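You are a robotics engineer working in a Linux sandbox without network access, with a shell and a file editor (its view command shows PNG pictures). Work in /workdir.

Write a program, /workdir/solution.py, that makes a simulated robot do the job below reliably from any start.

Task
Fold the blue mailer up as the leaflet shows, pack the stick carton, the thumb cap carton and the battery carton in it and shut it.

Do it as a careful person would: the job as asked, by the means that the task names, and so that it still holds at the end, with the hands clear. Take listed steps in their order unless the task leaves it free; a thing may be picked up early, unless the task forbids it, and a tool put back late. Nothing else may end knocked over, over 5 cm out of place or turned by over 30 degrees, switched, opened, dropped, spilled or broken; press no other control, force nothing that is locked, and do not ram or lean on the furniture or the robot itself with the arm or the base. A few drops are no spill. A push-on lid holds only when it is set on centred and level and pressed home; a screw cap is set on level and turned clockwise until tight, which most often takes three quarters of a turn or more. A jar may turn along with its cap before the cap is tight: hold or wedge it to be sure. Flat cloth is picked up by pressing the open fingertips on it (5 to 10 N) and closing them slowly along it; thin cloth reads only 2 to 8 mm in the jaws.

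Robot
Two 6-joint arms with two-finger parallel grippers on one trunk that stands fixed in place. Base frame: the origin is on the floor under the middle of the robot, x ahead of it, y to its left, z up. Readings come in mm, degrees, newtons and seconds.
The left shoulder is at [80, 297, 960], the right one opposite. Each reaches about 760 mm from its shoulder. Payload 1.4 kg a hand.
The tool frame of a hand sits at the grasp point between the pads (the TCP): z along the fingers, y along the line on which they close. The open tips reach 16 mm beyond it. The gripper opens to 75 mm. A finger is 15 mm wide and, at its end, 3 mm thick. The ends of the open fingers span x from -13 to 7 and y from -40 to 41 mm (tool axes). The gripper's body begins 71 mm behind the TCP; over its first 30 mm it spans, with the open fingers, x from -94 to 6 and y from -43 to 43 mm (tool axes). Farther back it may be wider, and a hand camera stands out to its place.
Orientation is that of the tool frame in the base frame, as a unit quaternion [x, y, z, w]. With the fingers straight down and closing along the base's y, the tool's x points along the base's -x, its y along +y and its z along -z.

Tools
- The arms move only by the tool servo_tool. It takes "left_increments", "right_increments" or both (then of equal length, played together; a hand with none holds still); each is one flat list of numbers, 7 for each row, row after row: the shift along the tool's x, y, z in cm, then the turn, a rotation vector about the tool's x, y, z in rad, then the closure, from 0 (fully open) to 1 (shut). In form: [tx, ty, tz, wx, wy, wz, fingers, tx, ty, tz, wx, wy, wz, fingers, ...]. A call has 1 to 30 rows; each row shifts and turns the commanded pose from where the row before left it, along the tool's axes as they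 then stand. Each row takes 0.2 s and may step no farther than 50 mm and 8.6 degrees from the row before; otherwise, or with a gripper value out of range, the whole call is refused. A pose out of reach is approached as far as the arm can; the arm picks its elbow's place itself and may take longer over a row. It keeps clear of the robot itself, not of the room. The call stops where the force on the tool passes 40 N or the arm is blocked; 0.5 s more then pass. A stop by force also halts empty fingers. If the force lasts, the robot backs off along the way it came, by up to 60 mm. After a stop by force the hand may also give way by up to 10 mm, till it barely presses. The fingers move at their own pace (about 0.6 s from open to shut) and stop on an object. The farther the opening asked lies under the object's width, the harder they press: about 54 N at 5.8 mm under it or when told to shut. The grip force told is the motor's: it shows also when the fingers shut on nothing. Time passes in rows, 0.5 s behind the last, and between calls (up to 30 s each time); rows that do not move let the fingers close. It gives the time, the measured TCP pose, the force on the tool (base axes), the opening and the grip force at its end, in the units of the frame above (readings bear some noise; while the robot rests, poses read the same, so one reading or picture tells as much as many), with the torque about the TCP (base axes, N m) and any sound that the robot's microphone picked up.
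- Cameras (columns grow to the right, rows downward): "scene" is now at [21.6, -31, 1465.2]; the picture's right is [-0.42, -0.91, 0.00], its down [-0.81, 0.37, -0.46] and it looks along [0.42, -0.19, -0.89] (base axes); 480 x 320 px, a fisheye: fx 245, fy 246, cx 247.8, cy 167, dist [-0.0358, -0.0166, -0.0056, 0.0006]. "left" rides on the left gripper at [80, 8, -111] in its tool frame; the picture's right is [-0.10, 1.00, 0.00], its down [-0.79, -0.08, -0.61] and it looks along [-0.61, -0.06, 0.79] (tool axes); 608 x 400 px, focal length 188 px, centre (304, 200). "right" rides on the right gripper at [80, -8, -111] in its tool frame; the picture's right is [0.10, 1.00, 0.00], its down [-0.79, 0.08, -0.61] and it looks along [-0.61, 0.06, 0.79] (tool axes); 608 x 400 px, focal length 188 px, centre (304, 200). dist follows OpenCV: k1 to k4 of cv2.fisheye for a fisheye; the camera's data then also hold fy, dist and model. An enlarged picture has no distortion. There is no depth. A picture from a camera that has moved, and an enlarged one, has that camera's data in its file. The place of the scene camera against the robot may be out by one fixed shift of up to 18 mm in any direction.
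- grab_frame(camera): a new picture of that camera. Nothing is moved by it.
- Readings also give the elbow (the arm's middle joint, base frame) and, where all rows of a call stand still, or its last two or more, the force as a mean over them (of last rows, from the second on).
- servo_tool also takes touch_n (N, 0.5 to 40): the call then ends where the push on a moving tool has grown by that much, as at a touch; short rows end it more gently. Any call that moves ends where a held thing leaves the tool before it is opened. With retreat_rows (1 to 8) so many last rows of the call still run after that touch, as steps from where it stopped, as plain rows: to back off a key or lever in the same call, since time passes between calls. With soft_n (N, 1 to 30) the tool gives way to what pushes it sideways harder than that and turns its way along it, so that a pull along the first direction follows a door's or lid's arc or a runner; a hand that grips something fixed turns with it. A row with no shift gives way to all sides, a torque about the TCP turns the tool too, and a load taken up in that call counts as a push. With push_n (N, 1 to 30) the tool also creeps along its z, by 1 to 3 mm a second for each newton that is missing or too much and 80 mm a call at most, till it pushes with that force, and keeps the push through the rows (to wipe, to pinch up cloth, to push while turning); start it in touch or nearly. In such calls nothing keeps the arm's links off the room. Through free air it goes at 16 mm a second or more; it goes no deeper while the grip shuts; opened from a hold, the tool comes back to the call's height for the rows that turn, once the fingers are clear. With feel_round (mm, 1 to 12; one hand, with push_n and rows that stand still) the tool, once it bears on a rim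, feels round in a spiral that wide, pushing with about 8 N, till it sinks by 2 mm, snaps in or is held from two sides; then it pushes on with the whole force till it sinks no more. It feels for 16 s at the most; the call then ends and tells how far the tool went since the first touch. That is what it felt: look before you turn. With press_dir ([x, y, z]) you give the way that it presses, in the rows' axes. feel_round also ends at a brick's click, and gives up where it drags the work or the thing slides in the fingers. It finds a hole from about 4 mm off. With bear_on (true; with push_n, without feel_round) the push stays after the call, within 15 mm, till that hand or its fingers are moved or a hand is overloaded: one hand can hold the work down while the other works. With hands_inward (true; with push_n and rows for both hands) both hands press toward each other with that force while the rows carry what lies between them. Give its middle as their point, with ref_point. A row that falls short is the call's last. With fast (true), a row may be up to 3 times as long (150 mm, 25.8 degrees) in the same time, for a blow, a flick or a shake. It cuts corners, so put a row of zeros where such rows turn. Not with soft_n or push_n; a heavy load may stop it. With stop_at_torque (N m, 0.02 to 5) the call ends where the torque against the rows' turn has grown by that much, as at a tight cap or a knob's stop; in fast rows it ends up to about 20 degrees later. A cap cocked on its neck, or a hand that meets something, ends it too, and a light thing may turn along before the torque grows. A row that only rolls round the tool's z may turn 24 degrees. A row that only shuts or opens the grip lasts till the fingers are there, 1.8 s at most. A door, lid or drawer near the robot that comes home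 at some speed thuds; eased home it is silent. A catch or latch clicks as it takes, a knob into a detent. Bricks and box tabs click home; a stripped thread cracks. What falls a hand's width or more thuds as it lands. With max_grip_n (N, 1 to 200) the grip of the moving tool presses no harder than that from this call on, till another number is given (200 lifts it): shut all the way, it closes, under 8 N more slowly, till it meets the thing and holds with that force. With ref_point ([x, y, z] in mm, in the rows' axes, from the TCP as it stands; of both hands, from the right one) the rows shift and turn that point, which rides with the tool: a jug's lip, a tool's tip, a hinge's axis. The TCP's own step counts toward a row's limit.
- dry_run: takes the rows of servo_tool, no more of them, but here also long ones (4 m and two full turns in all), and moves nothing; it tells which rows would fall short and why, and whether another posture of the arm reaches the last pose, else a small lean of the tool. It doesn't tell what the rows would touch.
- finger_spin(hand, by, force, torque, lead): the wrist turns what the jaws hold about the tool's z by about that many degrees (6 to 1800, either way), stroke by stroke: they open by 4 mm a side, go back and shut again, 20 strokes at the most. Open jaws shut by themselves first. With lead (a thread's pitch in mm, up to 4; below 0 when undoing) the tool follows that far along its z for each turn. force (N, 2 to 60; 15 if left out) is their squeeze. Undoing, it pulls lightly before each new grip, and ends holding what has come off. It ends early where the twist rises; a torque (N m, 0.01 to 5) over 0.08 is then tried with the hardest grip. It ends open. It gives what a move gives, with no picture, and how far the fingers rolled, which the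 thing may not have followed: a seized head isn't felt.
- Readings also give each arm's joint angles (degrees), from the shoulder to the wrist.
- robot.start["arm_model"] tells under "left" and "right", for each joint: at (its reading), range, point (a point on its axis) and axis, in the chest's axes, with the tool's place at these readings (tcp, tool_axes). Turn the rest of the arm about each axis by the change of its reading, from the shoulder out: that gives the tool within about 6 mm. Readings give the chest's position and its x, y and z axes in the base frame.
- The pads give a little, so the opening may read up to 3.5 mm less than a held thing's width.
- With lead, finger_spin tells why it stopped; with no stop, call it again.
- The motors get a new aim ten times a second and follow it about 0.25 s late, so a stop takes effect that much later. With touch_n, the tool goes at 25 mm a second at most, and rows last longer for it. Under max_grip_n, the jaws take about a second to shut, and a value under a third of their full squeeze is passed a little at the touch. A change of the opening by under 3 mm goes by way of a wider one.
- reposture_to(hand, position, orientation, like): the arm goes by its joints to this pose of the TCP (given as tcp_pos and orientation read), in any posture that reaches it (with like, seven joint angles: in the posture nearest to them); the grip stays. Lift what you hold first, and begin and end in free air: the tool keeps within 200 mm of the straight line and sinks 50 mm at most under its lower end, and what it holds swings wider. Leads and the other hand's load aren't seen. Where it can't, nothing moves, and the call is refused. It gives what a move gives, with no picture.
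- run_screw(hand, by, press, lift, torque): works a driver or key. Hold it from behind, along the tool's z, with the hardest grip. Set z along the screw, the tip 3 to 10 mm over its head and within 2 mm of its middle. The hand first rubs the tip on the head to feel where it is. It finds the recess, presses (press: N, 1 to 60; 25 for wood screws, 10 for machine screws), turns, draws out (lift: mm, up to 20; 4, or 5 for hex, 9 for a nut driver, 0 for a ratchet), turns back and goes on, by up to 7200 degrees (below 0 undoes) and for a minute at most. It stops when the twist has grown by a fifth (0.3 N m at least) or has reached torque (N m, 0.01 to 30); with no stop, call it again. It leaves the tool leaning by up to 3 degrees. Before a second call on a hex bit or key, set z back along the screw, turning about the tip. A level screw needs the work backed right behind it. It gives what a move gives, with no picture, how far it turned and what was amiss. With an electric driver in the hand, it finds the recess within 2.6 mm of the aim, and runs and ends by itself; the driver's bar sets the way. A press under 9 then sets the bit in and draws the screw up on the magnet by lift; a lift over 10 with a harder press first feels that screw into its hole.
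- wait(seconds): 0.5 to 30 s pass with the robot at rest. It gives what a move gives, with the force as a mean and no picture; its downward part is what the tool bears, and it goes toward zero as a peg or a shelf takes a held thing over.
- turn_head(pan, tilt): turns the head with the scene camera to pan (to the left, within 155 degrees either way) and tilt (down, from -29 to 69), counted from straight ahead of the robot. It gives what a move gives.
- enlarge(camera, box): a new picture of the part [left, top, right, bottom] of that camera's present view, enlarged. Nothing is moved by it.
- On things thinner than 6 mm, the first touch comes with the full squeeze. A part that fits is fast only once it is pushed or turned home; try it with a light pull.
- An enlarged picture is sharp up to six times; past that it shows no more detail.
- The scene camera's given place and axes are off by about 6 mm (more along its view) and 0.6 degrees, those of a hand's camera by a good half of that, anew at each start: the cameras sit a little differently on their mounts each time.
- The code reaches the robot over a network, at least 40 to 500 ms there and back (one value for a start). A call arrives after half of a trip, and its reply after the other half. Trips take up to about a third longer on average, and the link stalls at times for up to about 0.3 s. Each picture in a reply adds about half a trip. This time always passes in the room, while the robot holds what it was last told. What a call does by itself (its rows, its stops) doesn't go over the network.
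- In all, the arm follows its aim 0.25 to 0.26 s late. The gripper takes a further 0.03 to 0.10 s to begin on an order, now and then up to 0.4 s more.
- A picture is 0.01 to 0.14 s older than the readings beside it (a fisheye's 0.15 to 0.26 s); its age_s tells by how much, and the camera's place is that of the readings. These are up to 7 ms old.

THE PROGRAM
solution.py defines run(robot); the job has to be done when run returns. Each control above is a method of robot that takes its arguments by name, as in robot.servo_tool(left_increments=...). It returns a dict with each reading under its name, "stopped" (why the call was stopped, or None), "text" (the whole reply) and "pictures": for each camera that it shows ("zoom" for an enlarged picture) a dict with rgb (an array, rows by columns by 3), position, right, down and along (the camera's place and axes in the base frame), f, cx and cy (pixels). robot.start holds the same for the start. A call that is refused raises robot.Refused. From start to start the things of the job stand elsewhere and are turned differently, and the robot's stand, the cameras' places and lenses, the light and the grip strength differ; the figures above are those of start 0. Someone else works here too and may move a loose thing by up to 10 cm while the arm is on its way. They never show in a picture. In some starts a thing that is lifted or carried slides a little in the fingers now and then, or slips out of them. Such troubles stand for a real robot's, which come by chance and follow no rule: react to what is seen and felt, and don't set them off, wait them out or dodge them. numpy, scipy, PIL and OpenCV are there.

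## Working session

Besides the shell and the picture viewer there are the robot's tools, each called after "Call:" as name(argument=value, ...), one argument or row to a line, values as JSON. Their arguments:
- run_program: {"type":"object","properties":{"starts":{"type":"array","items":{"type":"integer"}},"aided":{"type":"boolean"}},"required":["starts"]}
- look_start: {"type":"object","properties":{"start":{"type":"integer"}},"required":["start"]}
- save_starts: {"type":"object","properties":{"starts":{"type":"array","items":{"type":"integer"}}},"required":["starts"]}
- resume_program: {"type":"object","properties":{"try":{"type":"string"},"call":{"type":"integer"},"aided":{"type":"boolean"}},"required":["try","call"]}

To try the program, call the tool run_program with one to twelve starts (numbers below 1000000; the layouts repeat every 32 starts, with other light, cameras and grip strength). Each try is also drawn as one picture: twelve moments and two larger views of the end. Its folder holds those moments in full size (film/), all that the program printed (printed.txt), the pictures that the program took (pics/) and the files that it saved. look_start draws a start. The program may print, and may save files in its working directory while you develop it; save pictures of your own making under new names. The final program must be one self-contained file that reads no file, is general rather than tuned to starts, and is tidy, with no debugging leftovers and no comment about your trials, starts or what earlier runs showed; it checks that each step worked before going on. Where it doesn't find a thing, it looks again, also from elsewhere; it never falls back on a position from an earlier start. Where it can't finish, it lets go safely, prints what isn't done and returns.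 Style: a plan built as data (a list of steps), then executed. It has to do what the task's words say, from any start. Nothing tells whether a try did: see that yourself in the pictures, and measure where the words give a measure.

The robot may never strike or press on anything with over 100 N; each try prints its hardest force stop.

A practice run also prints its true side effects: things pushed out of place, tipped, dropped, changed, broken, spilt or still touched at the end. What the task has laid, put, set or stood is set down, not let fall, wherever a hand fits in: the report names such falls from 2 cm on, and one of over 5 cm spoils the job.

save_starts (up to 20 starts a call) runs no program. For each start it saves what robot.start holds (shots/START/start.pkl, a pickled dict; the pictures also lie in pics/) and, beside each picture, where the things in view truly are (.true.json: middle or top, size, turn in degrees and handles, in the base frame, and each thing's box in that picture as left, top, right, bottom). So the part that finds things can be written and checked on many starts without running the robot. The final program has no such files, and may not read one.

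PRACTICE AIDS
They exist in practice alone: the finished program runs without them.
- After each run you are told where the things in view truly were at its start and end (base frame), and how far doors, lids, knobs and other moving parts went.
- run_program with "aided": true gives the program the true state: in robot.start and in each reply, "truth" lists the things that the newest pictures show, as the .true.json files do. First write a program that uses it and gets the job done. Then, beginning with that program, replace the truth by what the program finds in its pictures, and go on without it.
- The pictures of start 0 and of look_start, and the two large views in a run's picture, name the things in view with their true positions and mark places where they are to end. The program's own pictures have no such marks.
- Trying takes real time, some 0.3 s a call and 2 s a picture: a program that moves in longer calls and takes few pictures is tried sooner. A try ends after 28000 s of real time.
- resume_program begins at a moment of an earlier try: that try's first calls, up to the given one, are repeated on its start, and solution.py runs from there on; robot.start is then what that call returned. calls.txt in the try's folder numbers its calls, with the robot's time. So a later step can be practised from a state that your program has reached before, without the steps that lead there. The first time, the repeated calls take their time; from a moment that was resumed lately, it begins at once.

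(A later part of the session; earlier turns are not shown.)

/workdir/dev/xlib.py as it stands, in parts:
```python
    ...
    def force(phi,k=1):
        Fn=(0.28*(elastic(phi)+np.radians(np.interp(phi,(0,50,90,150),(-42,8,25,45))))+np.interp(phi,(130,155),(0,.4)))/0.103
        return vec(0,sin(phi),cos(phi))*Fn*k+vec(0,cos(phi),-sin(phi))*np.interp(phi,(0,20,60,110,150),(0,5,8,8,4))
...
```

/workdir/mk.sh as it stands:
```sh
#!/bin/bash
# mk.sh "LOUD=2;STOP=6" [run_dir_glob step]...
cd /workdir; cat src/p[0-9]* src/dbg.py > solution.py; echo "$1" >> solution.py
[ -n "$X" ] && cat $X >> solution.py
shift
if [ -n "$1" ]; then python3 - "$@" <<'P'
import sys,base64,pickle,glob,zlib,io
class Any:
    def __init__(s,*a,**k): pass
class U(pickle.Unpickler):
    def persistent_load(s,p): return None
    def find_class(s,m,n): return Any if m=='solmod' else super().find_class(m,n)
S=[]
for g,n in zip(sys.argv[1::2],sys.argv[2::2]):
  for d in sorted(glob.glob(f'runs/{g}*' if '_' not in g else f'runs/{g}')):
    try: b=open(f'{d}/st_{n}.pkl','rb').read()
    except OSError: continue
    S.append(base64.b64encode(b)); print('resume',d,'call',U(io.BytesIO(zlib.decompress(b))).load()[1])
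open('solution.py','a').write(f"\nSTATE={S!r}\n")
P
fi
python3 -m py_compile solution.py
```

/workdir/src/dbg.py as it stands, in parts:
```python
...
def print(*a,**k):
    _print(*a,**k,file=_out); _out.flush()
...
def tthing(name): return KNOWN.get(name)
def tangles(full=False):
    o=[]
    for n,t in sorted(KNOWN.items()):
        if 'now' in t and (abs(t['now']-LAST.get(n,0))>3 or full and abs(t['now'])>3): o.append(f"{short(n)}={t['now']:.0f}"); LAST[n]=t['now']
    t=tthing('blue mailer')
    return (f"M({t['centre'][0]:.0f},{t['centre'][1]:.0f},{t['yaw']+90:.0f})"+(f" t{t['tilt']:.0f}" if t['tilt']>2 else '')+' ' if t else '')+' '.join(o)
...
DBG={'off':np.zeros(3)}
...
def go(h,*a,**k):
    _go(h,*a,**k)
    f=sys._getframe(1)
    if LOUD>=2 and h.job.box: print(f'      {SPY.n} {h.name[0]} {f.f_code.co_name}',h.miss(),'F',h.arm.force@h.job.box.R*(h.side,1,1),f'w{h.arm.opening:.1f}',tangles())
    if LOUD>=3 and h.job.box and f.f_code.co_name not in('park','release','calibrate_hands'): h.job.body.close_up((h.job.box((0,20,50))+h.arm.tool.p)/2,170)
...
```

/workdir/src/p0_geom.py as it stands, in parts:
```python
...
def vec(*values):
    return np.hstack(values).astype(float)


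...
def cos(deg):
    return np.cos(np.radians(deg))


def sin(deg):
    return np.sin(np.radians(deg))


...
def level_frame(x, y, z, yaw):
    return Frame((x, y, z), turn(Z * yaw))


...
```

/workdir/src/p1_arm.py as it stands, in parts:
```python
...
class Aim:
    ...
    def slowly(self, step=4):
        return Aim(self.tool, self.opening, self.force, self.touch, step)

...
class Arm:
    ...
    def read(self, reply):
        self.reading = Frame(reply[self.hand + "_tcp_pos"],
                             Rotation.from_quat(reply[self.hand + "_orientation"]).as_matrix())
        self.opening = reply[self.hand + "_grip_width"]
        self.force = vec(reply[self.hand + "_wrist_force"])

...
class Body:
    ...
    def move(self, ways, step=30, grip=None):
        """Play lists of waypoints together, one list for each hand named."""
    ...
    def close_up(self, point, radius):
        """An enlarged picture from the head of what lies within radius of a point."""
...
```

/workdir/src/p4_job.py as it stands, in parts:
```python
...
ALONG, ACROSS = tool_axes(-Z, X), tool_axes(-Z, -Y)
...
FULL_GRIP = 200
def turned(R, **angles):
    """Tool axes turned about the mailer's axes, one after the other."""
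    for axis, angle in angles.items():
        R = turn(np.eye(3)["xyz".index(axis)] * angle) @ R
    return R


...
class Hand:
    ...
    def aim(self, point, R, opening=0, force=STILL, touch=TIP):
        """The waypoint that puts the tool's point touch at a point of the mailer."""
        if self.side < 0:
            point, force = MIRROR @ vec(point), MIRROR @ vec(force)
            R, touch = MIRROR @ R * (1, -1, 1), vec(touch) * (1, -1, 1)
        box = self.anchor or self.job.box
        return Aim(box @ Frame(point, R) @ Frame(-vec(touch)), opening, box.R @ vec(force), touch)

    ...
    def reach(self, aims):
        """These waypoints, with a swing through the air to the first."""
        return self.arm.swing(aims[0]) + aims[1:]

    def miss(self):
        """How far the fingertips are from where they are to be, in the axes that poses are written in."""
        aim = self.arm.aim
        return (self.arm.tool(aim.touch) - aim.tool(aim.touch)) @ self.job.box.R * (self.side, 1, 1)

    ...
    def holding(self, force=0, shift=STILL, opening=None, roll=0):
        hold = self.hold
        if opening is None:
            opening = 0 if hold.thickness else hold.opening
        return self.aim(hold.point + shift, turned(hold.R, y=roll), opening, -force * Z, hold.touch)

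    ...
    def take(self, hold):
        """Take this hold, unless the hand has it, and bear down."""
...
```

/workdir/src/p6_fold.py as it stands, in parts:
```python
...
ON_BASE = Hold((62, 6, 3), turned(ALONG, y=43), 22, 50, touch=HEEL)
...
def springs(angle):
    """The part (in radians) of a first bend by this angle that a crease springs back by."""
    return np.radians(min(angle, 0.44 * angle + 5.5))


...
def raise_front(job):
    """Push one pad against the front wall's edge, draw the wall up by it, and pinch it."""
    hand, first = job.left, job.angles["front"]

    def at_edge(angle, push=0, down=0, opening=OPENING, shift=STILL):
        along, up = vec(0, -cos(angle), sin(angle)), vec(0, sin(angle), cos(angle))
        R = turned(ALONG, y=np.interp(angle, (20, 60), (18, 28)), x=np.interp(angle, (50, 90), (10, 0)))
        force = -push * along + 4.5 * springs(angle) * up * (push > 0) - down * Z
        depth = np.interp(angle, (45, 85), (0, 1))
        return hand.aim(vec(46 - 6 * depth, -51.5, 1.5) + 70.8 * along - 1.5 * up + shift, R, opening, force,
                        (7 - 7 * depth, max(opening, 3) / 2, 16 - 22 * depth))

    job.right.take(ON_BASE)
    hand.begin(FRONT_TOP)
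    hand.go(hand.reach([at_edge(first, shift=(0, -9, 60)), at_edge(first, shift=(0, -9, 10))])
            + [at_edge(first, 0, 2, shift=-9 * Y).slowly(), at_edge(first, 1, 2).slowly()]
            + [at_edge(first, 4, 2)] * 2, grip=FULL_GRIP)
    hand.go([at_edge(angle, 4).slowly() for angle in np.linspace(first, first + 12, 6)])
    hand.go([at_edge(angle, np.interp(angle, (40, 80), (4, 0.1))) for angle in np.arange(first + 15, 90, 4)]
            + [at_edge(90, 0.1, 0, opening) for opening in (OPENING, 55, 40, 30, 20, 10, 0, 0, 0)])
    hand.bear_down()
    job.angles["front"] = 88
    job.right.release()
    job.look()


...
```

Call:
resume_program(
  try="079_start21",
  call=93,
  aided=true,
)

```text
start 21: the program ran to its end; ended at 230 s after 14 calls; force stops 0; side effects: spares box is still touched; picture: runs/084_start21/film.png
truly, at the start (base frame, mm): blue mailer middle [283.0, 149.0, 741.0], turned -88.0 degrees; stick carton middle [270.0, -143.0, 748.0], turned 121.0 degrees; blue mailer inside top [287.0, 150.0, 743.0], turned -88.0 degrees; thumb cap carton middle [556.0, -120.0, 748.0], turned 6.0 degrees; battery carton middle [453.0, -123.0, 748.0], turned 61.0 degrees; blue mailer back wall middle [370.0, 153.0, 741.0], turned to -0.0 degrees (shut 90.0, open 0.0); blue mailer front wall middle [196.0, 146.0, 741.0], turned to -0.0 degrees (shut 90.0, open 0.0); blue mailer left outer wall middle [277.0, 273.0, 741.0], turned to -0.0 degrees (shut 90.0, open 0.0); blue mailer left back ear middle [364.0, 261.0, 741.0], turned to 0.0 degrees (shut 90.0, open 0.0); blue mailer right outer wall middle [288.0, 25.0, 741.0], turned to -0.0 degrees (shut 90.0, open 0.0); blue mailer right back ear middle [373.0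, 45.0, 741.0], turned to 0.0 degrees (shut 90.0, open 0.0); blue mailer left front ear middle [193.0, 253.0, 741.0], turned to -0.0 degrees (shut 90.0, open 0.0); blue mailer right front ear middle [202.0, 38.0, 741.0], turned to -0.0 degrees (shut 90.0, open 0.0); blue mailer left wall top middle [276.0, 312.0, 741.0], turned to -0.0 degrees (shut 90.0, open 0.0); blue mailer lid middle [455.0, 157.0, 741.0], turned to -0.0 degrees (shut 90.0, open 0.0); blue mailer right wall top middle [290.0, -13.0, 741.0], turned to -0.0 degrees (shut 90.0, open 0.0)
truly, at the end (base frame, mm): blue mailer middle [366.0, 57.0, 741.0], turned -90.0 degrees; stick carton middle [616.0, -144.0, 748.0], turned 0.0 degrees; blue mailer inside top [370.0, 57.0, 743.0], turned -90.0 degrees; thumb cap carton middle [556.0, -120.0, 748.0], turned 6.0 degrees; battery carton middle [618.0, -74.0, 748.0], turned 0.0 degrees; blue mailer right outer wall middle [367.0, -67.0, 742.0], turned to 0.1 degrees (shut 90.0, open 0.0); blue mailer right back ear middle [452.0, -50.0, 742.0], turned to 0.1 degrees (shut 90.0, open 0.0); blue mailer right wall top middle [367.0, -106.0, 742.0], turned to 0.3 degrees (shut 90.0, open 0.0); blue mailer right front ear middle [281.0, -52.0, 742.0], turned to 0.0 degrees (shut 90.0, open 0.0); blue mailer back wall middle [453.0, 57.0, 741.0], turned to 0.0 degrees (shut 90.0, open 0.0); blue mailer front wall middle [279.0, 56.0, 742.0], turned to 0.2 degrees (shut 90.0, open 0.0); blue mailer right inner wall middle [367.0, -144.0, 742.0], turned to 0.0 degrees (shut 90.0, open 0.0); blue mailer right lid wing middle [538.0, -45.0, 742.0], turned to 0.0 degrees (shut 90.0, open 0.0); blue mailer lid middle [538.0, 58.0, 742.0], turned to -0.0 degrees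 (shut 90.0, open 0.0); blue mailer left outer wall middle [364.0, 181.0, 742.0], turned to 0.0 degrees (shut 90.0, open 0.0); blue mailer left back ear middle [450.0, 165.0, 742.0], turned to 0.1 degrees (shut 90.0, open 0.0)
truly, parts that move: blue mailer back wall turns from 90 (shut) to 0 (open) degrees: -0 at the start, -0 to -0 on the way, 0 at the end; blue mailer front wall turns from 90 (shut) to 0 (open) degrees: -0 at the start, -0 to 0.2 on the way, 0.2 at the end; blue mailer left outer wall turns from 90 (shut) to 0 (open) degrees: -0 at the start, -0 to -0 on the way, 0 at the end; blue mailer left back ear turns from 90 (shut) to 0 (open) degrees: 0 at the start, 0 to 0.1 on the way, 0.1 at the end; blue mailer right outer wall turns from 90 (shut) to 0 (open) degrees: -0 at the start, -0 to 0.1 on the way, 0.1 at the end; blue mailer right back ear turns from 90 (shut) to 0 (open) degrees: 0 at the start, 0 to 0.1 on the way, 0.1 at the end; blue mailer left front ear turns from 90 (shut) to 0 (open) degrees: -0 at the start, -0 to 0.1 on the way, 0.1 at the end; blue mailer right front ear turns from 90 (shut) to 0 (open) degrees: -0 at the start, -0 to -0 on the way, 0 at the end
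5 raise the front wall the fingers have not got the card
```

```bash
cd /workdir; for d in runs/084*; do echo $d; cat $d/log.txt; ls $d/pics; done
```

```text
runs/084_start21
      94 r take [ 3. -2. -1.] F [ 2. -2. 10.] w49.4 M(365,56,0) 
      96 r bear_down [ 7. -4. -6.] F [ 4. -3. 26.] w49.4 M(365,56,0) 
      98 l raise_front [ 3. -9.  1.] F [ 1. -5.  9.] w74.9 M(365,56,0) 
      100 l raise_front [-8. 23.  5.] F [ 1. -1. -1.] w74.9 M(365,56,0) 
      102 l raise_front [-2. 19.  6.] F [-0.  2. -1.] w0.0 M(365,57,0) 
      104 l release [1. 2. 0.] F [ 1. -0. -2.] w25.0 M(365,57,0) 
  ! failed 104 the fingers have not got the card ['raise_front:1279', 'bear_down:855'] M(365,57,0) 
      105 l back_off [ 1. -1.  2.] F [ 1. -2. -2.] w39.0 M(365,57,0) 
      107 l park [-1. -2. -2.] F [0. 2. 1.] w0.0 M(366,57,0) 
5 raise the front wall c107 100s the fingers have not got the card M(366,57,0) 
119_zoom.json
119_zoom.png
121_zoom.json
121_zoom.png
123_zoom.json
123_zoom.png
126_zoom.json
126_zoom.png
128_zoom.json
128_zoom.png
130_zoom.json
130_zoom.png
134_zoom.json
134_zoom.png
```

```bash
cd /workdir && python3 - <<'P'
s=open('src/p6_fold.py').read()
s=s.replace("""            + [at_edge(first, 0, 2, shift=-9 * Y).slowly(), at_edge(first, 1, 2).slowly()]
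            + [at_edge(first, 4, 2)] * 2, grip=FULL_GRIP)
""","""            + [at_edge(first, 0, 1.5, shift=-9 * Y).slowly(), at_edge(first, 2, 1.5).slowly()], grip=FULL_GRIP)
    for push in (6, 9, 12):
        hand.go([at_edge(first, push, 1.5)] * 2)
        if hand.miss()[1] > -1:
            break
""")
open('src/p6_fold.py','w').write(s)
P
./mk.sh "LOUD=2;TRIES=1" 079_start11 5 079_start21 5
```

```text
resume runs/079_start11 call 98
resume runs/079_start21 call 93
```

Call:
resume_program(
  try="079_start21",
  call=93,
  aided=true,
)

```text
start 21: the program ran to its end; ended at 229 s after 9 calls; force stops 0; side effects: spares box is still touched; picture: runs/085_start21/film.png
truly, at the start (base frame, mm): blue mailer middle [283.0, 149.0, 741.0], turned -88.0 degrees; stick carton middle [270.0, -143.0, 748.0], turned 121.0 degrees; blue mailer inside top [287.0, 150.0, 743.0], turned -88.0 degrees; thumb cap carton middle [556.0, -120.0, 748.0], turned 6.0 degrees; battery carton middle [453.0, -123.0, 748.0], turned 61.0 degrees; blue mailer back wall middle [370.0, 153.0, 741.0], turned to -0.0 degrees (shut 90.0, open 0.0); blue mailer front wall middle [196.0, 146.0, 741.0], turned to -0.0 degrees (shut 90.0, open 0.0); blue mailer left outer wall middle [277.0, 273.0, 741.0], turned to -0.0 degrees (shut 90.0, open 0.0); blue mailer left back ear middle [364.0, 261.0, 741.0], turned to 0.0 degrees (shut 90.0, open 0.0); blue mailer right outer wall middle [288.0, 25.0, 741.0], turned to -0.0 degrees (shut 90.0, open 0.0); blue mailer right back ear middle [373.0, 45.0, 741.0], turned to 0.0 degrees (shut 90.0, open 0.0); blue mailer left front ear middle [193.0, 253.0, 741.0], turned to -0.0 degrees (shut 90.0, open 0.0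); blue mailer right front ear middle [202.0, 38.0, 741.0], turned to -0.0 degrees (shut 90.0, open 0.0); blue mailer left wall top middle [276.0, 312.0, 741.0], turned to -0.0 degrees (shut 90.0, open 0.0); blue mailer lid middle [455.0, 157.0, 741.0], turned to -0.0 degrees (shut 90.0, open 0.0); blue mailer right wall top middle [290.0, -13.0, 741.0], turned to -0.0 degrees (shut 90.0, open 0.0)
truly, at the end (base frame, mm): blue mailer middle [367.0, 57.0, 741.0], turned -90.0 degrees; stick carton middle [616.0, -144.0, 748.0], turned 0.0 degrees; blue mailer inside top [371.0, 57.0, 743.0], turned -90.0 degrees; thumb cap carton middle [556.0, -120.0, 748.0], turned 6.0 degrees; battery carton middle [618.0, -74.0, 748.0], turned 0.0 degrees; blue mailer right outer wall middle [367.0, -67.0, 742.0], turned to 0.1 degrees (shut 90.0, open 0.0); blue mailer right back ear middle [453.0, -50.0, 742.0], turned to 0.1 degrees (shut 90.0, open 0.0); blue mailer right wall top middle [368.0, -106.0, 742.0], turned to 0.3 degrees (shut 90.0, open 0.0); blue mailer right front ear middle [282.0, -51.0, 742.0], turned to 0.0 degrees (shut 90.0, open 0.0); blue mailer back wall middle [454.0, 58.0, 741.0], turned to 0.0 degrees (shut 90.0, open 0.0); blue mailer front wall middle [280.0, 57.0, 742.0], turned to 0.7 degrees (shut 90.0, open 0.0); blue mailer right inner wall middle [368.0, -144.0, 742.0], turned to 0.0 degrees (shut 90.0, open 0.0); blue mailer right lid wing middle [539.0, -45.0, 742.0], turned to 0.0 degrees (shut 90.0, open 0.0); blue mailer lid middle [539.0, 58.0, 742.0], turned to -0.0 degrees (shut 90.0, open 0.0); blue mailer left outer wall middle [366.0, 181.0, 742.0], turned to 0.1 degrees (shut 90.0, open 0.0); blue mailer left back ear middle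 [452.0, 165.0, 742.0], turned to 0.1 degrees (shut 90.0, open 0.0)
truly, parts that move: blue mailer back wall turns from 90 (shut) to 0 (open) degrees: -0 at the start, -0 to -0 on the way, 0 at the end; blue mailer front wall turns from 90 (shut) to 0 (open) degrees: -0 at the start, -0 to 0.7 on the way, 0.7 at the end; blue mailer left outer wall turns from 90 (shut) to 0 (open) degrees: -0 at the start, -0 to 0.1 on the way, 0.1 at the end; blue mailer left back ear turns from 90 (shut) to 0 (open) degrees: 0 at the start, 0 to 0.1 on the way, 0.1 at the end; blue mailer right outer wall turns from 90 (shut) to 0 (open) degrees: -0 at the start, -0 to 0.1 on the way, 0.1 at the end; blue mailer right back ear turns from 90 (shut) to 0 (open) degrees: 0 at the start, 0 to 0.1 on the way, 0.1 at the end; blue mailer left front ear turns from 90 (shut) to 0 (open) degrees: -0 at the start, -0 to 0.2 on the way, 0.2 at the end; blue mailer right front ear turns from 90 (shut) to 0 (open) degrees: -0 at the start, -0 to 0.1 on the way, 0 at the end
5 raise the front wall the fingers have not got the card
```

```bash
cd /workdir; for d in runs/085*; do echo $d; cat $d/log.txt; done
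```

```text
runs/085_start21
      94 r take [ 2. -2. -1.] F [ 3. -4. 10.] w49.4 M(366,57,0) 
      95 r bear_down [ 7. -5. -6.] F [ 4. -3. 26.] w49.4 M(366,57,0) 
      96 l raise_front [  2. -10.   1.] F [ 2. -6.  6.] w74.9 M(366,57,1) 
      97 l raise_front [2. 5. 1.] F [ 1. -6.  5.] w74.9 M(367,57,0) 
      98 l raise_front [-8. 19.  5.] F [ 0. -0. -2.] w74.9 M(367,57,0) 
      99 l raise_front [-2. 19.  6.] F [-1.  2. -0.] w0.0 M(367,57,0) 
      100 l release [1. 1. 2.] F [ 1.  0. -1.] w25.0 M(367,57,0) 
  ! failed 100 the fingers have not got the card ['raise_front:1282', 'bear_down:855'] M(367,57,0) 
      101 l back_off [ 2. -2.  4.] F [ 0. -1. -2.] w39.0 M(367,57,0) 
      102 l park [-0. -0. -3.] F [-0.  1.  1.] w0.0 M(367,57,0) 
5 raise the front wall c102 94s the fingers have not got the card M(367,57,0) 
```

```bash
cd /workdir && cat > x/a.py <<'E'
def FW(): return round(KNOWN['blue mailer front wall']['now'],1)
def EXTRA(job):
    np.set_printoptions(precision=1)
    hand=job.left; job.right.take(ON_BASE); job.body.close_up(job.box((0,-40,0)),200)
    V=[(0,10,1,4,4),(0,10,0,3,3),(0,3,1,4,4),(0,20,1,4,4),(0,10,1,6,6),(0,10,-1,3,2),(0,0,1,3,3),(0,30,0,4,4),
       (18,10,0,4,4),(18,3,0,4,4),(18,20,0,4,4),(18,10,-1,3,3),(8,10,0,4,4),(8,3,1,5,5),(-8,10,0,4,4),(0,10,1,4,4)]
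    for ly,tilt,N0,F,F2 in V:
        t=tthing('blue mailer'); job.box=level_frame(*(t['centre']+DBG['off'])[:2],740,t['yaw'])
        def S(a,F=0,N=0,dy=0,dz=0):
            R=turned(ALONG,y=ly,x=tilt); u=vec(0,-cos(a),sin(a)); n=vec(0,sin(a),cos(a))
            return hand.aim(vec(72 if ly<10 else 46,-51.5,1.5)+70.8*u-1.5*n+vec(0,dy,dz),R,75,-F*u-N*Z+n*(4*springs(a)),(7*np.sign(ly),37.5,16))
        hand.go(hand.reach([S(0,dy=-6,dz=30),S(0,dy=-6,dz=10)])+[S(0,dy=-6,dz=-1).slowly(),S(0,0,1.5,-6),S(0,0,N0,-6)])
        m=[hand.miss()]
        hand.go([S(0,0,N0).slowly(2),S(0,F/2,N0),S(0,F,N0),S(0,F,N0)]); m+=[hand.miss()]; f0=hand.arm.force@job.box.R
        hand.go([S(a,F2).slowly(3) for a in (0,1,2,4,6)]); f1=FW(); m+=[hand.miss()]
        hand.go([S(a,F2).slowly(3) for a in (8,10,12)]); f2=FW(); m+=[hand.miss()]
        hand.go([S(12,0),S(12,0,0,-15,10),S(0,dy=-15,dz=30)])
        print((ly,tilt,N0,F,F2),*[v[1:] for v in m],'F',f0[1:],'FW',f1,f2,'rest',FW(),tangles())
        if FW()>0.6: hand.go([S(0,dy=10,dz=20),S(0,dy=10,dz=3).slowly(),S(0,0,5,10,3),S(0,0,5,10,3),S(0,dy=10,dz=30)])
E
X=x/a.py ./mk.sh "LOUD=1;TRIES=1" 079_start11 5 079_start21 5
```

```text
resume runs/079_start11 call 98
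resume runs/079_start21 call 93
```

Call:
resume_program(
  try="079_start21",
  call=93,
  aided=true,
)

```text
start 21: the program crashed; ended at 279 s after 45 calls; force stops 0; side effects: spares box is still touched; picture: runs/086_start21/film.png
truly, at the start (base frame, mm): blue mailer middle [283.0, 149.0, 741.0], turned -88.0 degrees; stick carton middle [270.0, -143.0, 748.0], turned 121.0 degrees; blue mailer inside top [287.0, 150.0, 743.0], turned -88.0 degrees; thumb cap carton middle [556.0, -120.0, 748.0], turned 6.0 degrees; battery carton middle [453.0, -123.0, 748.0], turned 61.0 degrees; blue mailer back wall middle [370.0, 153.0, 741.0], turned to -0.0 degrees (shut 90.0, open 0.0); blue mailer front wall middle [196.0, 146.0, 741.0], turned to -0.0 degrees (shut 90.0, open 0.0); blue mailer left outer wall middle [277.0, 273.0, 741.0], turned to -0.0 degrees (shut 90.0, open 0.0); blue mailer left back ear middle [364.0, 261.0, 741.0], turned to 0.0 degrees (shut 90.0, open 0.0); blue mailer right outer wall middle [288.0, 25.0, 741.0], turned to -0.0 degrees (shut 90.0, open 0.0); blue mailer right back ear middle [373.0, 45.0, 741.0], turned to 0.0 degrees (shut 90.0, open 0.0); blue mailer left front ear middle [193.0, 253.0, 741.0], turned to -0.0 degrees (shut 90.0, open 0.0); blue mailer right front ear middle [202.0, 38.0, 741.0], turned to -0.0 degrees (shut 90.0, open 0.0); blue mailer left wall top middle [276.0, 312.0, 741.0], turned to -0.0 degrees (shut 90.0, open 0.0); blue mailer lid middle [455.0, 157.0, 741.0], turned to -0.0 degrees (shut 90.0, open 0.0); blue mailer right wall top middle [290.0, -13.0, 741.0], turned to -0.0 degrees (shut 90.0, open 0.0)
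truly, at the end (base frame, mm): blue mailer middle [368.0, 58.0, 741.0], turned -90.0 degrees; stick carton middle [616.0, -144.0, 748.0], turned 0.0 degrees; blue mailer inside top [372.0, 58.0, 743.0], turned -90.0 degrees; thumb cap carton middle [556.0, -120.0, 748.0], turned 6.0 degrees; battery carton middle [618.0, -74.0, 748.0], turned 0.0 degrees; blue mailer right outer wall middle [368.0, -66.0, 742.0], turned to 0.1 degrees (shut 90.0, open 0.0); blue mailer left front ear middle [283.0, 166.0, 742.0], turned to 0.1 degrees (shut 90.0, open 0.0); blue mailer right back ear middle [453.0, -50.0, 742.0], turned to 0.1 degrees (shut 90.0, open 0.0); blue mailer right wall top middle [368.0, -105.0, 742.0], turned to 0.3 degrees (shut 90.0, open 0.0); blue mailer front wall middle [281.0, 58.0, 742.0], turned to 0.0 degrees (shut 90.0, open 0.0); blue mailer right front ear middle [282.0, -49.0, 742.0], turned to 0.0 degrees (shut 90.0, open 0.0); blue mailer back wall middle [455.0, 58.0, 742.0], turned to 0.0 degrees (shut 90.0, open 0.0); blue mailer right inner wall middle [367.0, -143.0, 742.0], turned to 0.0 degrees (shut 90.0, open 0.0); blue mailer left outer wall middle [369.0, 182.0, 742.0], turned to 0.1 degrees (shut 90.0, open 0.0); blue mailer left wall top middle [369.0, 221.0, 742.0], turned to 0.1 degrees (shut 90.0, open 0.0); blue mailer right lid wing middle [539.0, -46.0, 742.0], turned to 0.0 degrees (shut 90.0, open 0.0)
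truly, parts that move: blue mailer back wall turns from 90 (shut) to 0 (open) degrees: -0 at the start, -0 to -0 on the way, 0 at the end; blue mailer front wall turns from 90 (shut) to 0 (open) degrees: -0 at the start, -0 to 9.3 on the way, 0 at the end; blue mailer left outer wall turns from 90 (shut) to 0 (open) degrees: -0 at the start, -0 to 0.2 on the way, 0.1 at the end; blue mailer left back ear turns from 90 (shut) to 0 (open) degrees: 0 at the start, 0 to 0.1 on the way, 0.1 at the end; blue mailer right outer wall turns from 90 (shut) to 0 (open) degrees: -0 at the start, -0 to 0.1 on the way, 0.1 at the end; blue mailer right back ear turns from 90 (shut) to 0 (open) degrees: 0 at the start, 0 to 0.1 on the way, 0.1 at the end; blue mailer left front ear turns from 90 (shut) to 0 (open) degrees: -0 at the start, -0 to 0.1 on the way, 0.1 at the end; blue mailer right front ear turns from 90 (shut) to 0 (open) degrees: -0 at the start, -0 to -0 on the way, 0 at the end
Traceback (most recent call last):
  File "solution.py", line 1721, in run
    if EXTRA: return EXTRA(job)
                     ~~~~~^^^^^
  File "solution.py", line 1750, in EXTRA
    hand.go([S(12,0),S(12,0,0,-15,10),S(0,dy=-15,dz=30)])
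    ~~~~~~~^^^^^^^^^^^^^^^^^^^^^^^^^^^^^^^^^^^^^^^^^^^^^^
  File "solution.py", line 1700, in go
    _go(h,*a,**k)
    ~~~^^^^^^^^^^
  File "solution.py", line 796, in go
    self.job.body.move({self.name: aims}, step, grip)
    ~~~~~~~~~~~~~~~~~~^^^^^^^^^^^^^^^^^^^^^^^^^^^^^^^
  File "solution.py", line 307, in move
    raise Failed(self.reply["stopped"] or "a pose was out of reach")
solmod.Failed: a pose was out of reach
```

```bash
cd /workdir; for d in runs/086*; do echo $d; cat $d/log.txt; done
```

```text
runs/086_start21
(0, 10, 1, 4, 4) [-1.8  0.9] [2.5 1.5] [ 2.6 -0.7] [18.2  3.9] F [-3.9  1.7] FW 4.2 0.6 rest 0.6 M(366,57,0) 
(0, 10, 0, 3, 3) [-0.4  1.1] [1.2 1.4] [2.  0.5] [10.2  2.3] F [-3.4  1.8] FW 5.2 0.4 rest 0.4 M(366,57,0) 
(0, 3, 1, 4, 4) [-2.2  0.8] [2.  0.9] [ 1.9 -1.4] [ 1.5 -2.3] F [-3.8  1.6] FW 4.2 9.3 rest 0.0 M(367,57,0) 
(0, 20, 1, 4, 4) [-0.8  1.4] [1.9 2. ] [13.3  4.6] [18.3  5.7] F [-3.7  2.5] FW 1.1 1.1 rest 1.1 M(367,58,0) 
(0, 10, 1, 6, 6) [-2.1  1.1] [2.9 1.3] [ 3.6 -0.2] [27.   6.9] F [-5.4 -0.2] FW 4.5 0.3 rest 0.3 M(368,58,0) 
(0, 10, -1, 3, 2) [-1.8  1.2] [1.9 1.2] [7.5 4.2] [8.7 2.1] F [-4.5  1. ] FW 0.9 0.9 rest 0.9 M(368,58,0) 
(0, 0, 1, 3, 3) [-0.9  3.3] [5.7 3.4] [14.1  1.9] [15.3  0.3] F [-1.4  1.9] FW 0.0 0.0 rest 0.0 M(368,58,0) 
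   >> 138 left hand out of reach, approached as far as the arm can: row 3 (row 3: the arm would meet the robot's body; short by 4.
```

```bash
cd /workdir && cat > x/a.py <<'E'
def FW(): return round(KNOWN['blue mailer front wall']['now'],1)
def EXTRA(job):
    np.set_printoptions(precision=1)
    hand=job.left; job.right.take(ON_BASE); job.body.close_up(job.box((0,-40,0)),200)
    V=[(0,3,4,14),(0,4.5,4,14),(0,6,4,14),(0,8,4,14),(0,4,2.5,14),(0,4,6,14),(0,4,8,14),(18,4,4,14),(8,4,4,14),(3,4,4,14),(-4,4,4,14),(0,4,4,40)]
    for ly,tilt,F,top in V:
        t=tthing('blue mailer'); job.box=level_frame(*(t['centre']+DBG['off'])[:2],740,t['yaw'])
        def S(a,F=0,N=0,dy=0,dz=0):
            R=turned(ALONG,y=ly,x=tilt-a); u=vec(0,-cos(a),sin(a)); n=vec(0,sin(a),cos(a))
            return hand.aim(vec(72 if ly<10 else 46,-51.5,1.5)+70.8*u-1.5*n+vec(0,dy,dz),R,75,-F*u-N*Z+n*(2*springs(a)),(7*np.sign(ly),37.5,16))
        hand.go(hand.reach([S(0,dy=-6,dz=30),S(0,dy=-6,dz=10)])+[S(0,dy=-6,dz=-1).slowly(),S(0,0,1.5,-6),S(0,0,1,-6)])
        m=[hand.miss()]
        hand.go([S(0,0,1).slowly(2),S(0,F/2,1),S(0,F,1),S(0,F,1)]); m+=[hand.miss()]; f=[]
        for A in ((0,1,2,4,6),(8,10,12,14),range(16,27,2),range(28,41,2)):
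            if A[0]>top: break
            hand.go([S(a,F).slowly(8) for a in A]); f+=[FW()]; m+=[hand.miss()]
        hand.go([S(top,0),S(top,0,0,-15,10),S(0,dy=-15,dz=50)])
        print((ly,tilt,F),*[v[1:] for v in m],'FW',*f,'rest',FW(),tangles())
        if FW()>0.6 and top<40: hand.go([S(0,dy=10,dz=20),S(0,dy=10,dz=3).slowly(),S(0,0,5,10,3),S(0,0,5,10,3),S(0,dy=10,dz=30)])
E
X=x/a.py ./mk.sh "LOUD=1;TRIES=1" 079_start11 5 079_start21 5
```

```text
resume runs/079_start11 call 98
resume runs/079_start21 call 93
```

Call:
resume_program(
  try="079_start21",
  call=93,
  aided=true,
)

```text
start 21: the program ran to its end; ended at 320 s after 66 calls; force stops 0; side effects: spares box is still touched; picture: runs/087_start21/film.png
truly, at the start (base frame, mm): blue mailer middle [283.0, 149.0, 741.0], turned -88.0 degrees; stick carton middle [270.0, -143.0, 748.0], turned 121.0 degrees; blue mailer inside top [287.0, 150.0, 743.0], turned -88.0 degrees; thumb cap carton middle [556.0, -120.0, 748.0], turned 6.0 degrees; battery carton middle [453.0, -123.0, 748.0], turned 61.0 degrees; blue mailer back wall middle [370.0, 153.0, 741.0], turned to -0.0 degrees (shut 90.0, open 0.0); blue mailer front wall middle [196.0, 146.0, 741.0], turned to -0.0 degrees (shut 90.0, open 0.0); blue mailer left outer wall middle [277.0, 273.0, 741.0], turned to -0.0 degrees (shut 90.0, open 0.0); blue mailer left back ear middle [364.0, 261.0, 741.0], turned to 0.0 degrees (shut 90.0, open 0.0); blue mailer right outer wall middle [288.0, 25.0, 741.0], turned to -0.0 degrees (shut 90.0, open 0.0); blue mailer right back ear middle [373.0, 45.0, 741.0], turned to 0.0 degrees (shut 90.0, open 0.0); blue mailer left front ear middle [193.0, 253.0, 741.0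], turned to -0.0 degrees (shut 90.0, open 0.0); blue mailer right front ear middle [202.0, 38.0, 741.0], turned to -0.0 degrees (shut 90.0, open 0.0); blue mailer left wall top middle [276.0, 312.0, 741.0], turned to -0.0 degrees (shut 90.0, open 0.0); blue mailer lid middle [455.0, 157.0, 741.0], turned to -0.0 degrees (shut 90.0, open 0.0); blue mailer right wall top middle [290.0, -13.0, 741.0], turned to -0.0 degrees (shut 90.0, open 0.0)
truly, at the end (base frame, mm): blue mailer middle [373.0, 60.0, 741.0], turned -92.0 degrees; stick carton middle [616.0, -144.0, 748.0], turned 0.0 degrees; blue mailer inside top [377.0, 59.0, 743.0], turned -92.0 degrees; thumb cap carton middle [556.0, -120.0, 748.0], turned 6.0 degrees; battery carton middle [618.0, -74.0, 748.0], turned 0.0 degrees; blue mailer right outer wall middle [368.0, -64.0, 741.0], turned to 0.0 degrees (shut 90.0, open 0.0); blue mailer left front ear middle [292.0, 171.0, 742.0], turned to 0.1 degrees (shut 90.0, open 0.0); blue mailer right back ear middle [454.0, -52.0, 742.0], turned to 0.1 degrees (shut 90.0, open 0.0); blue mailer right wall top middle [366.0, -103.0, 742.0], turned to 0.2 degrees (shut 90.0, open 0.0); blue mailer front wall middle [286.0, 63.0, 742.0], turned to 0.0 degrees (shut 90.0, open 0.0); blue mailer right front ear middle [283.0, -45.0, 742.0], turned to 0.0 degrees (shut 90.0, open 0.0); blue mailer back wall middle [460.0, 56.0, 742.0], turned to 0.0 degrees (shut 90.0, open 0.0); blue mailer right inner wall middle [365.0, -141.0, 742.0], turned to 0.0 degrees (shut 90.0, open 0.0); blue mailer left outer wall middle [378.0, 183.0, 742.0], turned to 0.1 degrees (shut 90.0, open 0.0); blue mailer left wall top middle [380.0, 222.0, 742.0], turned to 0.1 degrees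 (shut 90.0, open 0.0); blue mailer right lid wing middle [540.0, -50.0, 742.0], turned to 0.0 degrees (shut 90.0, open 0.0)
truly, parts that move: blue mailer back wall turns from 90 (shut) to 0 (open) degrees: -0 at the start, -0 to -0 on the way, 0 at the end; blue mailer front wall turns from 90 (shut) to 0 (open) degrees: -0 at the start, -0 to 11.6 on the way, 0 at the end; blue mailer left outer wall turns from 90 (shut) to 0 (open) degrees: -0 at the start, -0 to 0.1 on the way, 0.1 at the end; blue mailer left back ear turns from 90 (shut) to 0 (open) degrees: 0 at the start, 0 to 0.1 on the way, 0.1 at the end; blue mailer right outer wall turns from 90 (shut) to 0 (open) degrees: -0 at the start, -0 to 0.1 on the way, 0 at the end; blue mailer right back ear turns from 90 (shut) to 0 (open) degrees: 0 at the start, 0 to 0.1 on the way, 0.1 at the end; blue mailer left front ear turns from 90 (shut) to 0 (open) degrees: -0 at the start, -0 to 0.1 on the way, 0.1 at the end; blue mailer right front ear turns from 90 (shut) to 0 (open) degrees: -0 at the start, -0 to -0 on the way, 0 at the end
```

```bash
cd /workdir; for d in runs/087*; do echo $d; cat $d/log.txt; done
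```

```text
runs/087_start21
(0, 3, 4) [-1.4  0.7] [-0.5  0.8] [ 2.2 -0.6] [22.7 -1.5] FW 5.0 0.0 rest 0.0 M(366,57,0) 
(0, 4.5, 4) [-1.4  0.8] [1.4 1. ] [ 1.5 -1.4] [20.8 -1.8] FW 3.9 0.0 rest 0.0 M(366,57,0) 
(0, 6, 4) [-2.9  0.9] [2.4 1.1] [ 2.4 -1.8] [23.  -2.1] FW 3.5 0.3 rest 0.3 M(367,57,0) 
(0, 8, 4) [-1.8  1.1] [2.5 1.3] [ 2.2 -1.8] [24.  -1.6] FW 3.9 0.1 rest 0.1 M(367,58,0) 
(0, 4, 2.5) [-1.9  0.8] [-5.3  0.7] [ 5.1 -1. ] [14.5 -2.8] FW 1.1 1.1 rest 1.1 M(368,58,0) 
(0, 4, 6) [-2.3  0.8] [2.7 1.1] [3.2 0.6] [22.6 -0.5] FW 5.7 0.0 rest 0.0 M(369,58,-1) 
(0, 4, 8) [-2.1  0.9] [3.8 1.1] [ 6.3 -0.8] [ 6.9 -1.7] FW 4.4 11.6 rest 0.0 M(372,59,-2) 
(18, 4, 4) [-1.6  0.8] [2.2 0.7] [ 2.1 -1.6] [21.9 -0.6] FW 4.0 0.0 rest 0.0 M(372,59,-2) 
(8, 4, 4) [-3.6  0.4] [1.5 1. ] [ 2.  -1.3] [21.5 -0.7] FW 4.3 0.0 rest 0.0 M(372,59,-2) 
(3, 4, 4) [-2.4  0.6] [2.4 1.1] [ 2.2 -1.3] [23.3 -2.9] FW 3.9 0.1 rest 0.1 M(372,59,-2) 
(-4, 4, 4) [-3.2  0.6] [3.  0.8] [ 2.6 -1.1] [23.2 -3.9] FW 4.5 0.0 rest 0.0 M(373,59,-2) 
(0, 4, 4) [-2.   0.8] [2.1 0.7] [ 2.2 -1.2] [24.5 -2.1] [22.6 -5.4] [21.3 -2.6] FW 4.1 0.0 0.0 0.0 rest 0.0 M(373,60,-2) 
```

```bash
cd /workdir; cat > x/a.py <<'E'
def FW(): return round(KNOWN['blue mailer front wall']['now'],1)
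def EXTRA(job):
    np.set_printoptions(precision=1)
    hand=job.left; job.right.take(ON_BASE); job.body.close_up(job.box((0,-40,0)),200)
    V=[(20,4,0,8,12,0),(20,4,1,10,12,0),(20,4,0,10,12,0),(20,4,0,13,12,0),(20,4,.5,10,12,1),(20,5,0,4,12,1),(20,10,0,4,12,0),(20,4,.5,11,30,1),(20,10,0,4,45,1)]
    for ly,tilt,k,F,top,gentle in V:
        t=tthing('blue mailer'); job.box=level_frame(*(t['centre']+DBG['off'])[:2],740,t['yaw'])
        def S(a,F=0,N=0,dy=0,dz=0):
            R=turned(ALONG,y=ly,x=tilt-k*a); u=vec(0,-cos(a),sin(a)); n=vec(0,sin(a),cos(a))
            return hand.aim(vec(38,-51.5,1.5)+70.8*u-1.5*n+vec(0,dy,dz),R,75,-F*u-N*Z+n*(4*springs(a)),(7*np.sign(ly),37.5,16))
        def H(F): h=job.right.holding(22); h.force=h.force-job.box.R@Y*F; return h
        hand.go(hand.reach([S(0,dy=-6,dz=30),S(0,dy=-6,dz=10)])+[S(0,dy=-6,dz=-1).slowly(),S(0,0,1.5,-6),S(0,0,1,-6)])
        m=[hand.miss()]
        job.body.move({'left':[S(0,0,1).slowly(2),S(0,F/3,1),S(0,F*2/3,1),S(0,F,1),S(0,F,1)],'right':[H(0)]*5+[H(F/4),H(F/2)]}); m+=[hand.miss()]; f=[]
        for A in ((0,1,2,4,6),(8,10,12),range(14,21,2),range(22,31,2),range(33,46,3)):
            if A[0]>top: break
            hand.go([S(a,F).slowly(8) for a in A]); f+=[FW()]; m+=[hand.miss()]
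        if gentle:
            r=max(2,0.56*top-4)
            job.body.move({'left':[S(a,F).slowly(8) for a in np.linspace(top,r,6)]+[S(r,2),S(r,1),S(r,0),S(r,0,0,-10).slowly(2),S(r,0,0,-15,30)],'right':[H(F/2)]*7+[H(0)]})
        else: job.body.move({'left':[S(top,F/2),S(top,0),S(top,0,0,-15,10),S(0,dy=-15,dz=50)],'right':[H(0)]})
        print((ly,tilt,k,F),*[v[1:] for v in m],'FW',*f,'rest',FW(),tangles())
        if FW()>0.6 and not gentle: hand.go([S(0,dy=10,dz=20),S(0,dy=10,dz=3).slowly(),S(0,0,5,10,3),S(0,0,5,10,3),S(0,dy=10,dz=30)])
E
X=x/a.py ./mk.sh "LOUD=1;TRIES=1" 079_start11 5 079_start21 5
```

```text
resume runs/079_start11 call 98
resume runs/079_start21 call 93
```

Call:
resume_program(
  try="079_start21",
  call=93,
  aided=true,
)

```text
start 21: the program ran to its end; ended at 302 s after 53 calls; force stops 0; side effects: spares box is still touched; picture: runs/088_start21/film.png
truly, at the start (base frame, mm): blue mailer middle [283.0, 149.0, 741.0], turned -88.0 degrees; stick carton middle [270.0, -143.0, 748.0], turned 121.0 degrees; blue mailer inside top [287.0, 150.0, 743.0], turned -88.0 degrees; thumb cap carton middle [556.0, -120.0, 748.0], turned 6.0 degrees; battery carton middle [453.0, -123.0, 748.0], turned 61.0 degrees; blue mailer back wall middle [370.0, 153.0, 741.0], turned to -0.0 degrees (shut 90.0, open 0.0); blue mailer front wall middle [196.0, 146.0, 741.0], turned to -0.0 degrees (shut 90.0, open 0.0); blue mailer left outer wall middle [277.0, 273.0, 741.0], turned to -0.0 degrees (shut 90.0, open 0.0); blue mailer left back ear middle [364.0, 261.0, 741.0], turned to 0.0 degrees (shut 90.0, open 0.0); blue mailer right outer wall middle [288.0, 25.0, 741.0], turned to -0.0 degrees (shut 90.0,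 open 0.0); blue mailer right back ear middle [373.0, 45.0, 741.0], turned to 0.0 degrees (shut 90.0, open 0.0); blue mailer left front ear middle [193.0, 253.0, 741.0], turned to -0.0 degrees (shut 90.0, open 0.0); blue mailer right front ear middle [202.0, 38.0, 741.0], turned to -0.0 degrees (shut 90.0, open 0.0); blue mailer left wall top middle [276.0, 312.0, 741.0], turned to -0.0 degrees (shut 90.0, open 0.0); blue mailer lid middle [455.0, 157.0, 741.0], turned to -0.0 degrees (shut 90.0, open 0.0); blue mailer right wall top middle [290.0, -13.0, 741.0], turned to -0.0 degrees (shut 90.0, open 0.0)
truly, at the end (base frame, mm): blue mailer middle [388.0, 62.0, 741.0], turned -101.0 degrees; stick carton middle [616.0, -144.0, 748.0], turned 0.0 degrees; blue mailer inside top [392.0, 61.0, 743.0], turned -101.0 degrees; thumb cap carton middle [556.0, -132.0, 748.0], turned 9.0 degrees; battery carton middle [617.0, -78.0, 748.0], turned -5.0 degrees; blue mailer right outer wall middle [363.0, -60.0, 741.0], turned to 0.0 degrees (shut 90.0, open 0.0); blue mailer front wall middle [303.0, 79.0, 745.0], turned to 5.6 degrees (shut 90.0, open 0.0); blue mailer right back ear middle [450.0, -61.0, 742.0], turned to 0.1 degrees (shut 90.0, open 0.0); blue mailer right wall top middle [356.0, -98.0, 742.0], turned to 0.2 degrees (shut 90.0, open 0.0); blue mailer right front ear middle [283.0, -27.0, 745.0], turned to 0.0 degrees (shut 90.0, open 0.0); blue mailer left front ear middle [325.0, 184.0, 745.0], turned to 0.2 degrees (shut 90.0, open 0.0); blue mailer back wall middle [473.0, 45.0, 742.0], turned to -0.0 degrees (shut 90.0, open 0.0); blue mailer right inner wall middle [348.0, -135.0, 742.0], turned to 0.0 degrees (shut 90.0, open 0.0); blue mailer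 left outer wall middle [412.0, 183.0, 742.0], turned to 0.0 degrees (shut 90.0, open 0.0); blue mailer right lid wing middle [536.0, -73.0, 742.0], turned to 0.0 degrees (shut 90.0, open 0.0); blue mailer left wall top middle [420.0, 222.0, 742.0], turned to 0.1 degrees (shut 90.0, open 0.0)
truly, parts that move: blue mailer back wall turns from 90 (shut) to 0 (open) degrees: -0 at the start, -0 to -0 on the way, -0 at the end; blue mailer front wall turns from 90 (shut) to 0 (open) degrees: -0 at the start, -0 to 22.4 on the way, 5.6 at the end; blue mailer left outer wall turns from 90 (shut) to 0 (open) degrees: -0 at the start, -0 to 0.1 on the way, 0 at the end; blue mailer left back ear turns from 90 (shut) to 0 (open) degrees: 0 at the start, 0 to 0.1 on the way, 0.1 at the end; blue mailer right outer wall turns from 90 (shut) to 0 (open) degrees: -0 at the start, -0 to 0.1 on the way, 0 at the end; blue mailer right back ear turns from 90 (shut) to 0 (open) degrees: 0 at the start, 0 to 0.1 on the way, 0.1 at the end; blue mailer left front ear turns from 90 (shut) to 0 (open) degrees: -0 at the start, -0 to 0.2 on the way, 0.2 at the end; blue mailer right front ear turns from 90 (shut) to 0 (open) degrees: -0 at the start, -0 to 0.1 on the way, 0 at the end
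```

```bash
cd /workdir; for d in runs/088*; do echo $d; cat $d/log.txt; done
```

```text
runs/088_start21
(20, 4, 0, 8) [-2.6  0.6] [4.4 0.9] [ 4.8 -1.2] [ 5.  -2.5] FW 4.1 9.0 rest 0.0 M(367,57,0) 
(20, 4, 1, 10) [-1.2  0.7] [5.6 1.3] [ 8.6 -0.1] [ 9.  -2.7] FW 5.2 9.1 rest 0.0 M(372,59,-3) 
(20, 4, 0, 10) [-1.2  0.7] [6.  1.1] [ 6.4 -0.3] [ 7.2 -1.9] FW 4.5 9.4 rest 0.0 M(375,60,-4) 
(20, 4, 0, 13) [-3.2  0.7] [7.3 3.3] [9.3 1.1] [10.  -0.2] FW 5.4 10.3 rest 0.0 M(379,61,-7) 
(20, 4, 0.5, 10) [-1.8  0.6] [4.3 2.3] [ 4.3 -0.2] [ 4.2 -1.9] FW 5.2 9.7 rest 1.3 M(381,61,-7) 
(20, 5, 0, 4) [-1.8  0.8] [1.6 0.8] [ 2. -0.] [13.9  2.8] FW 5.6 0.0 rest 0.0 M(381,61,-7) 
(20, 10, 0, 4) [-3.2  0.8] [1.8 1. ] [2.  0.1] [21.2  7.5] FW 4.8 0.4 rest 0.4 M(381,62,-7) 
(20, 4, 0.5, 11) [-3.   0.6] [4.9 1.8] [ 6.5 -0.4] [ 8.2 -1.3] [ 9.8 -5.2] [ 8.9 -7.7] FW 5.1 10.2 14.9 22.4 rest 7.0 M(388,62,-11) FW=7
(20, 10, 0, 4) [-3.1  0.8] [3.3 2.2] [3.8 0.6] [ 4.4 -0.3] [ 2.5 -1.3] [21.7  6.8] [24.2  5.8] FW 11.2 16.6 20.9 5.6 5.6 rest 5.6 M(388,62,-11) 
```

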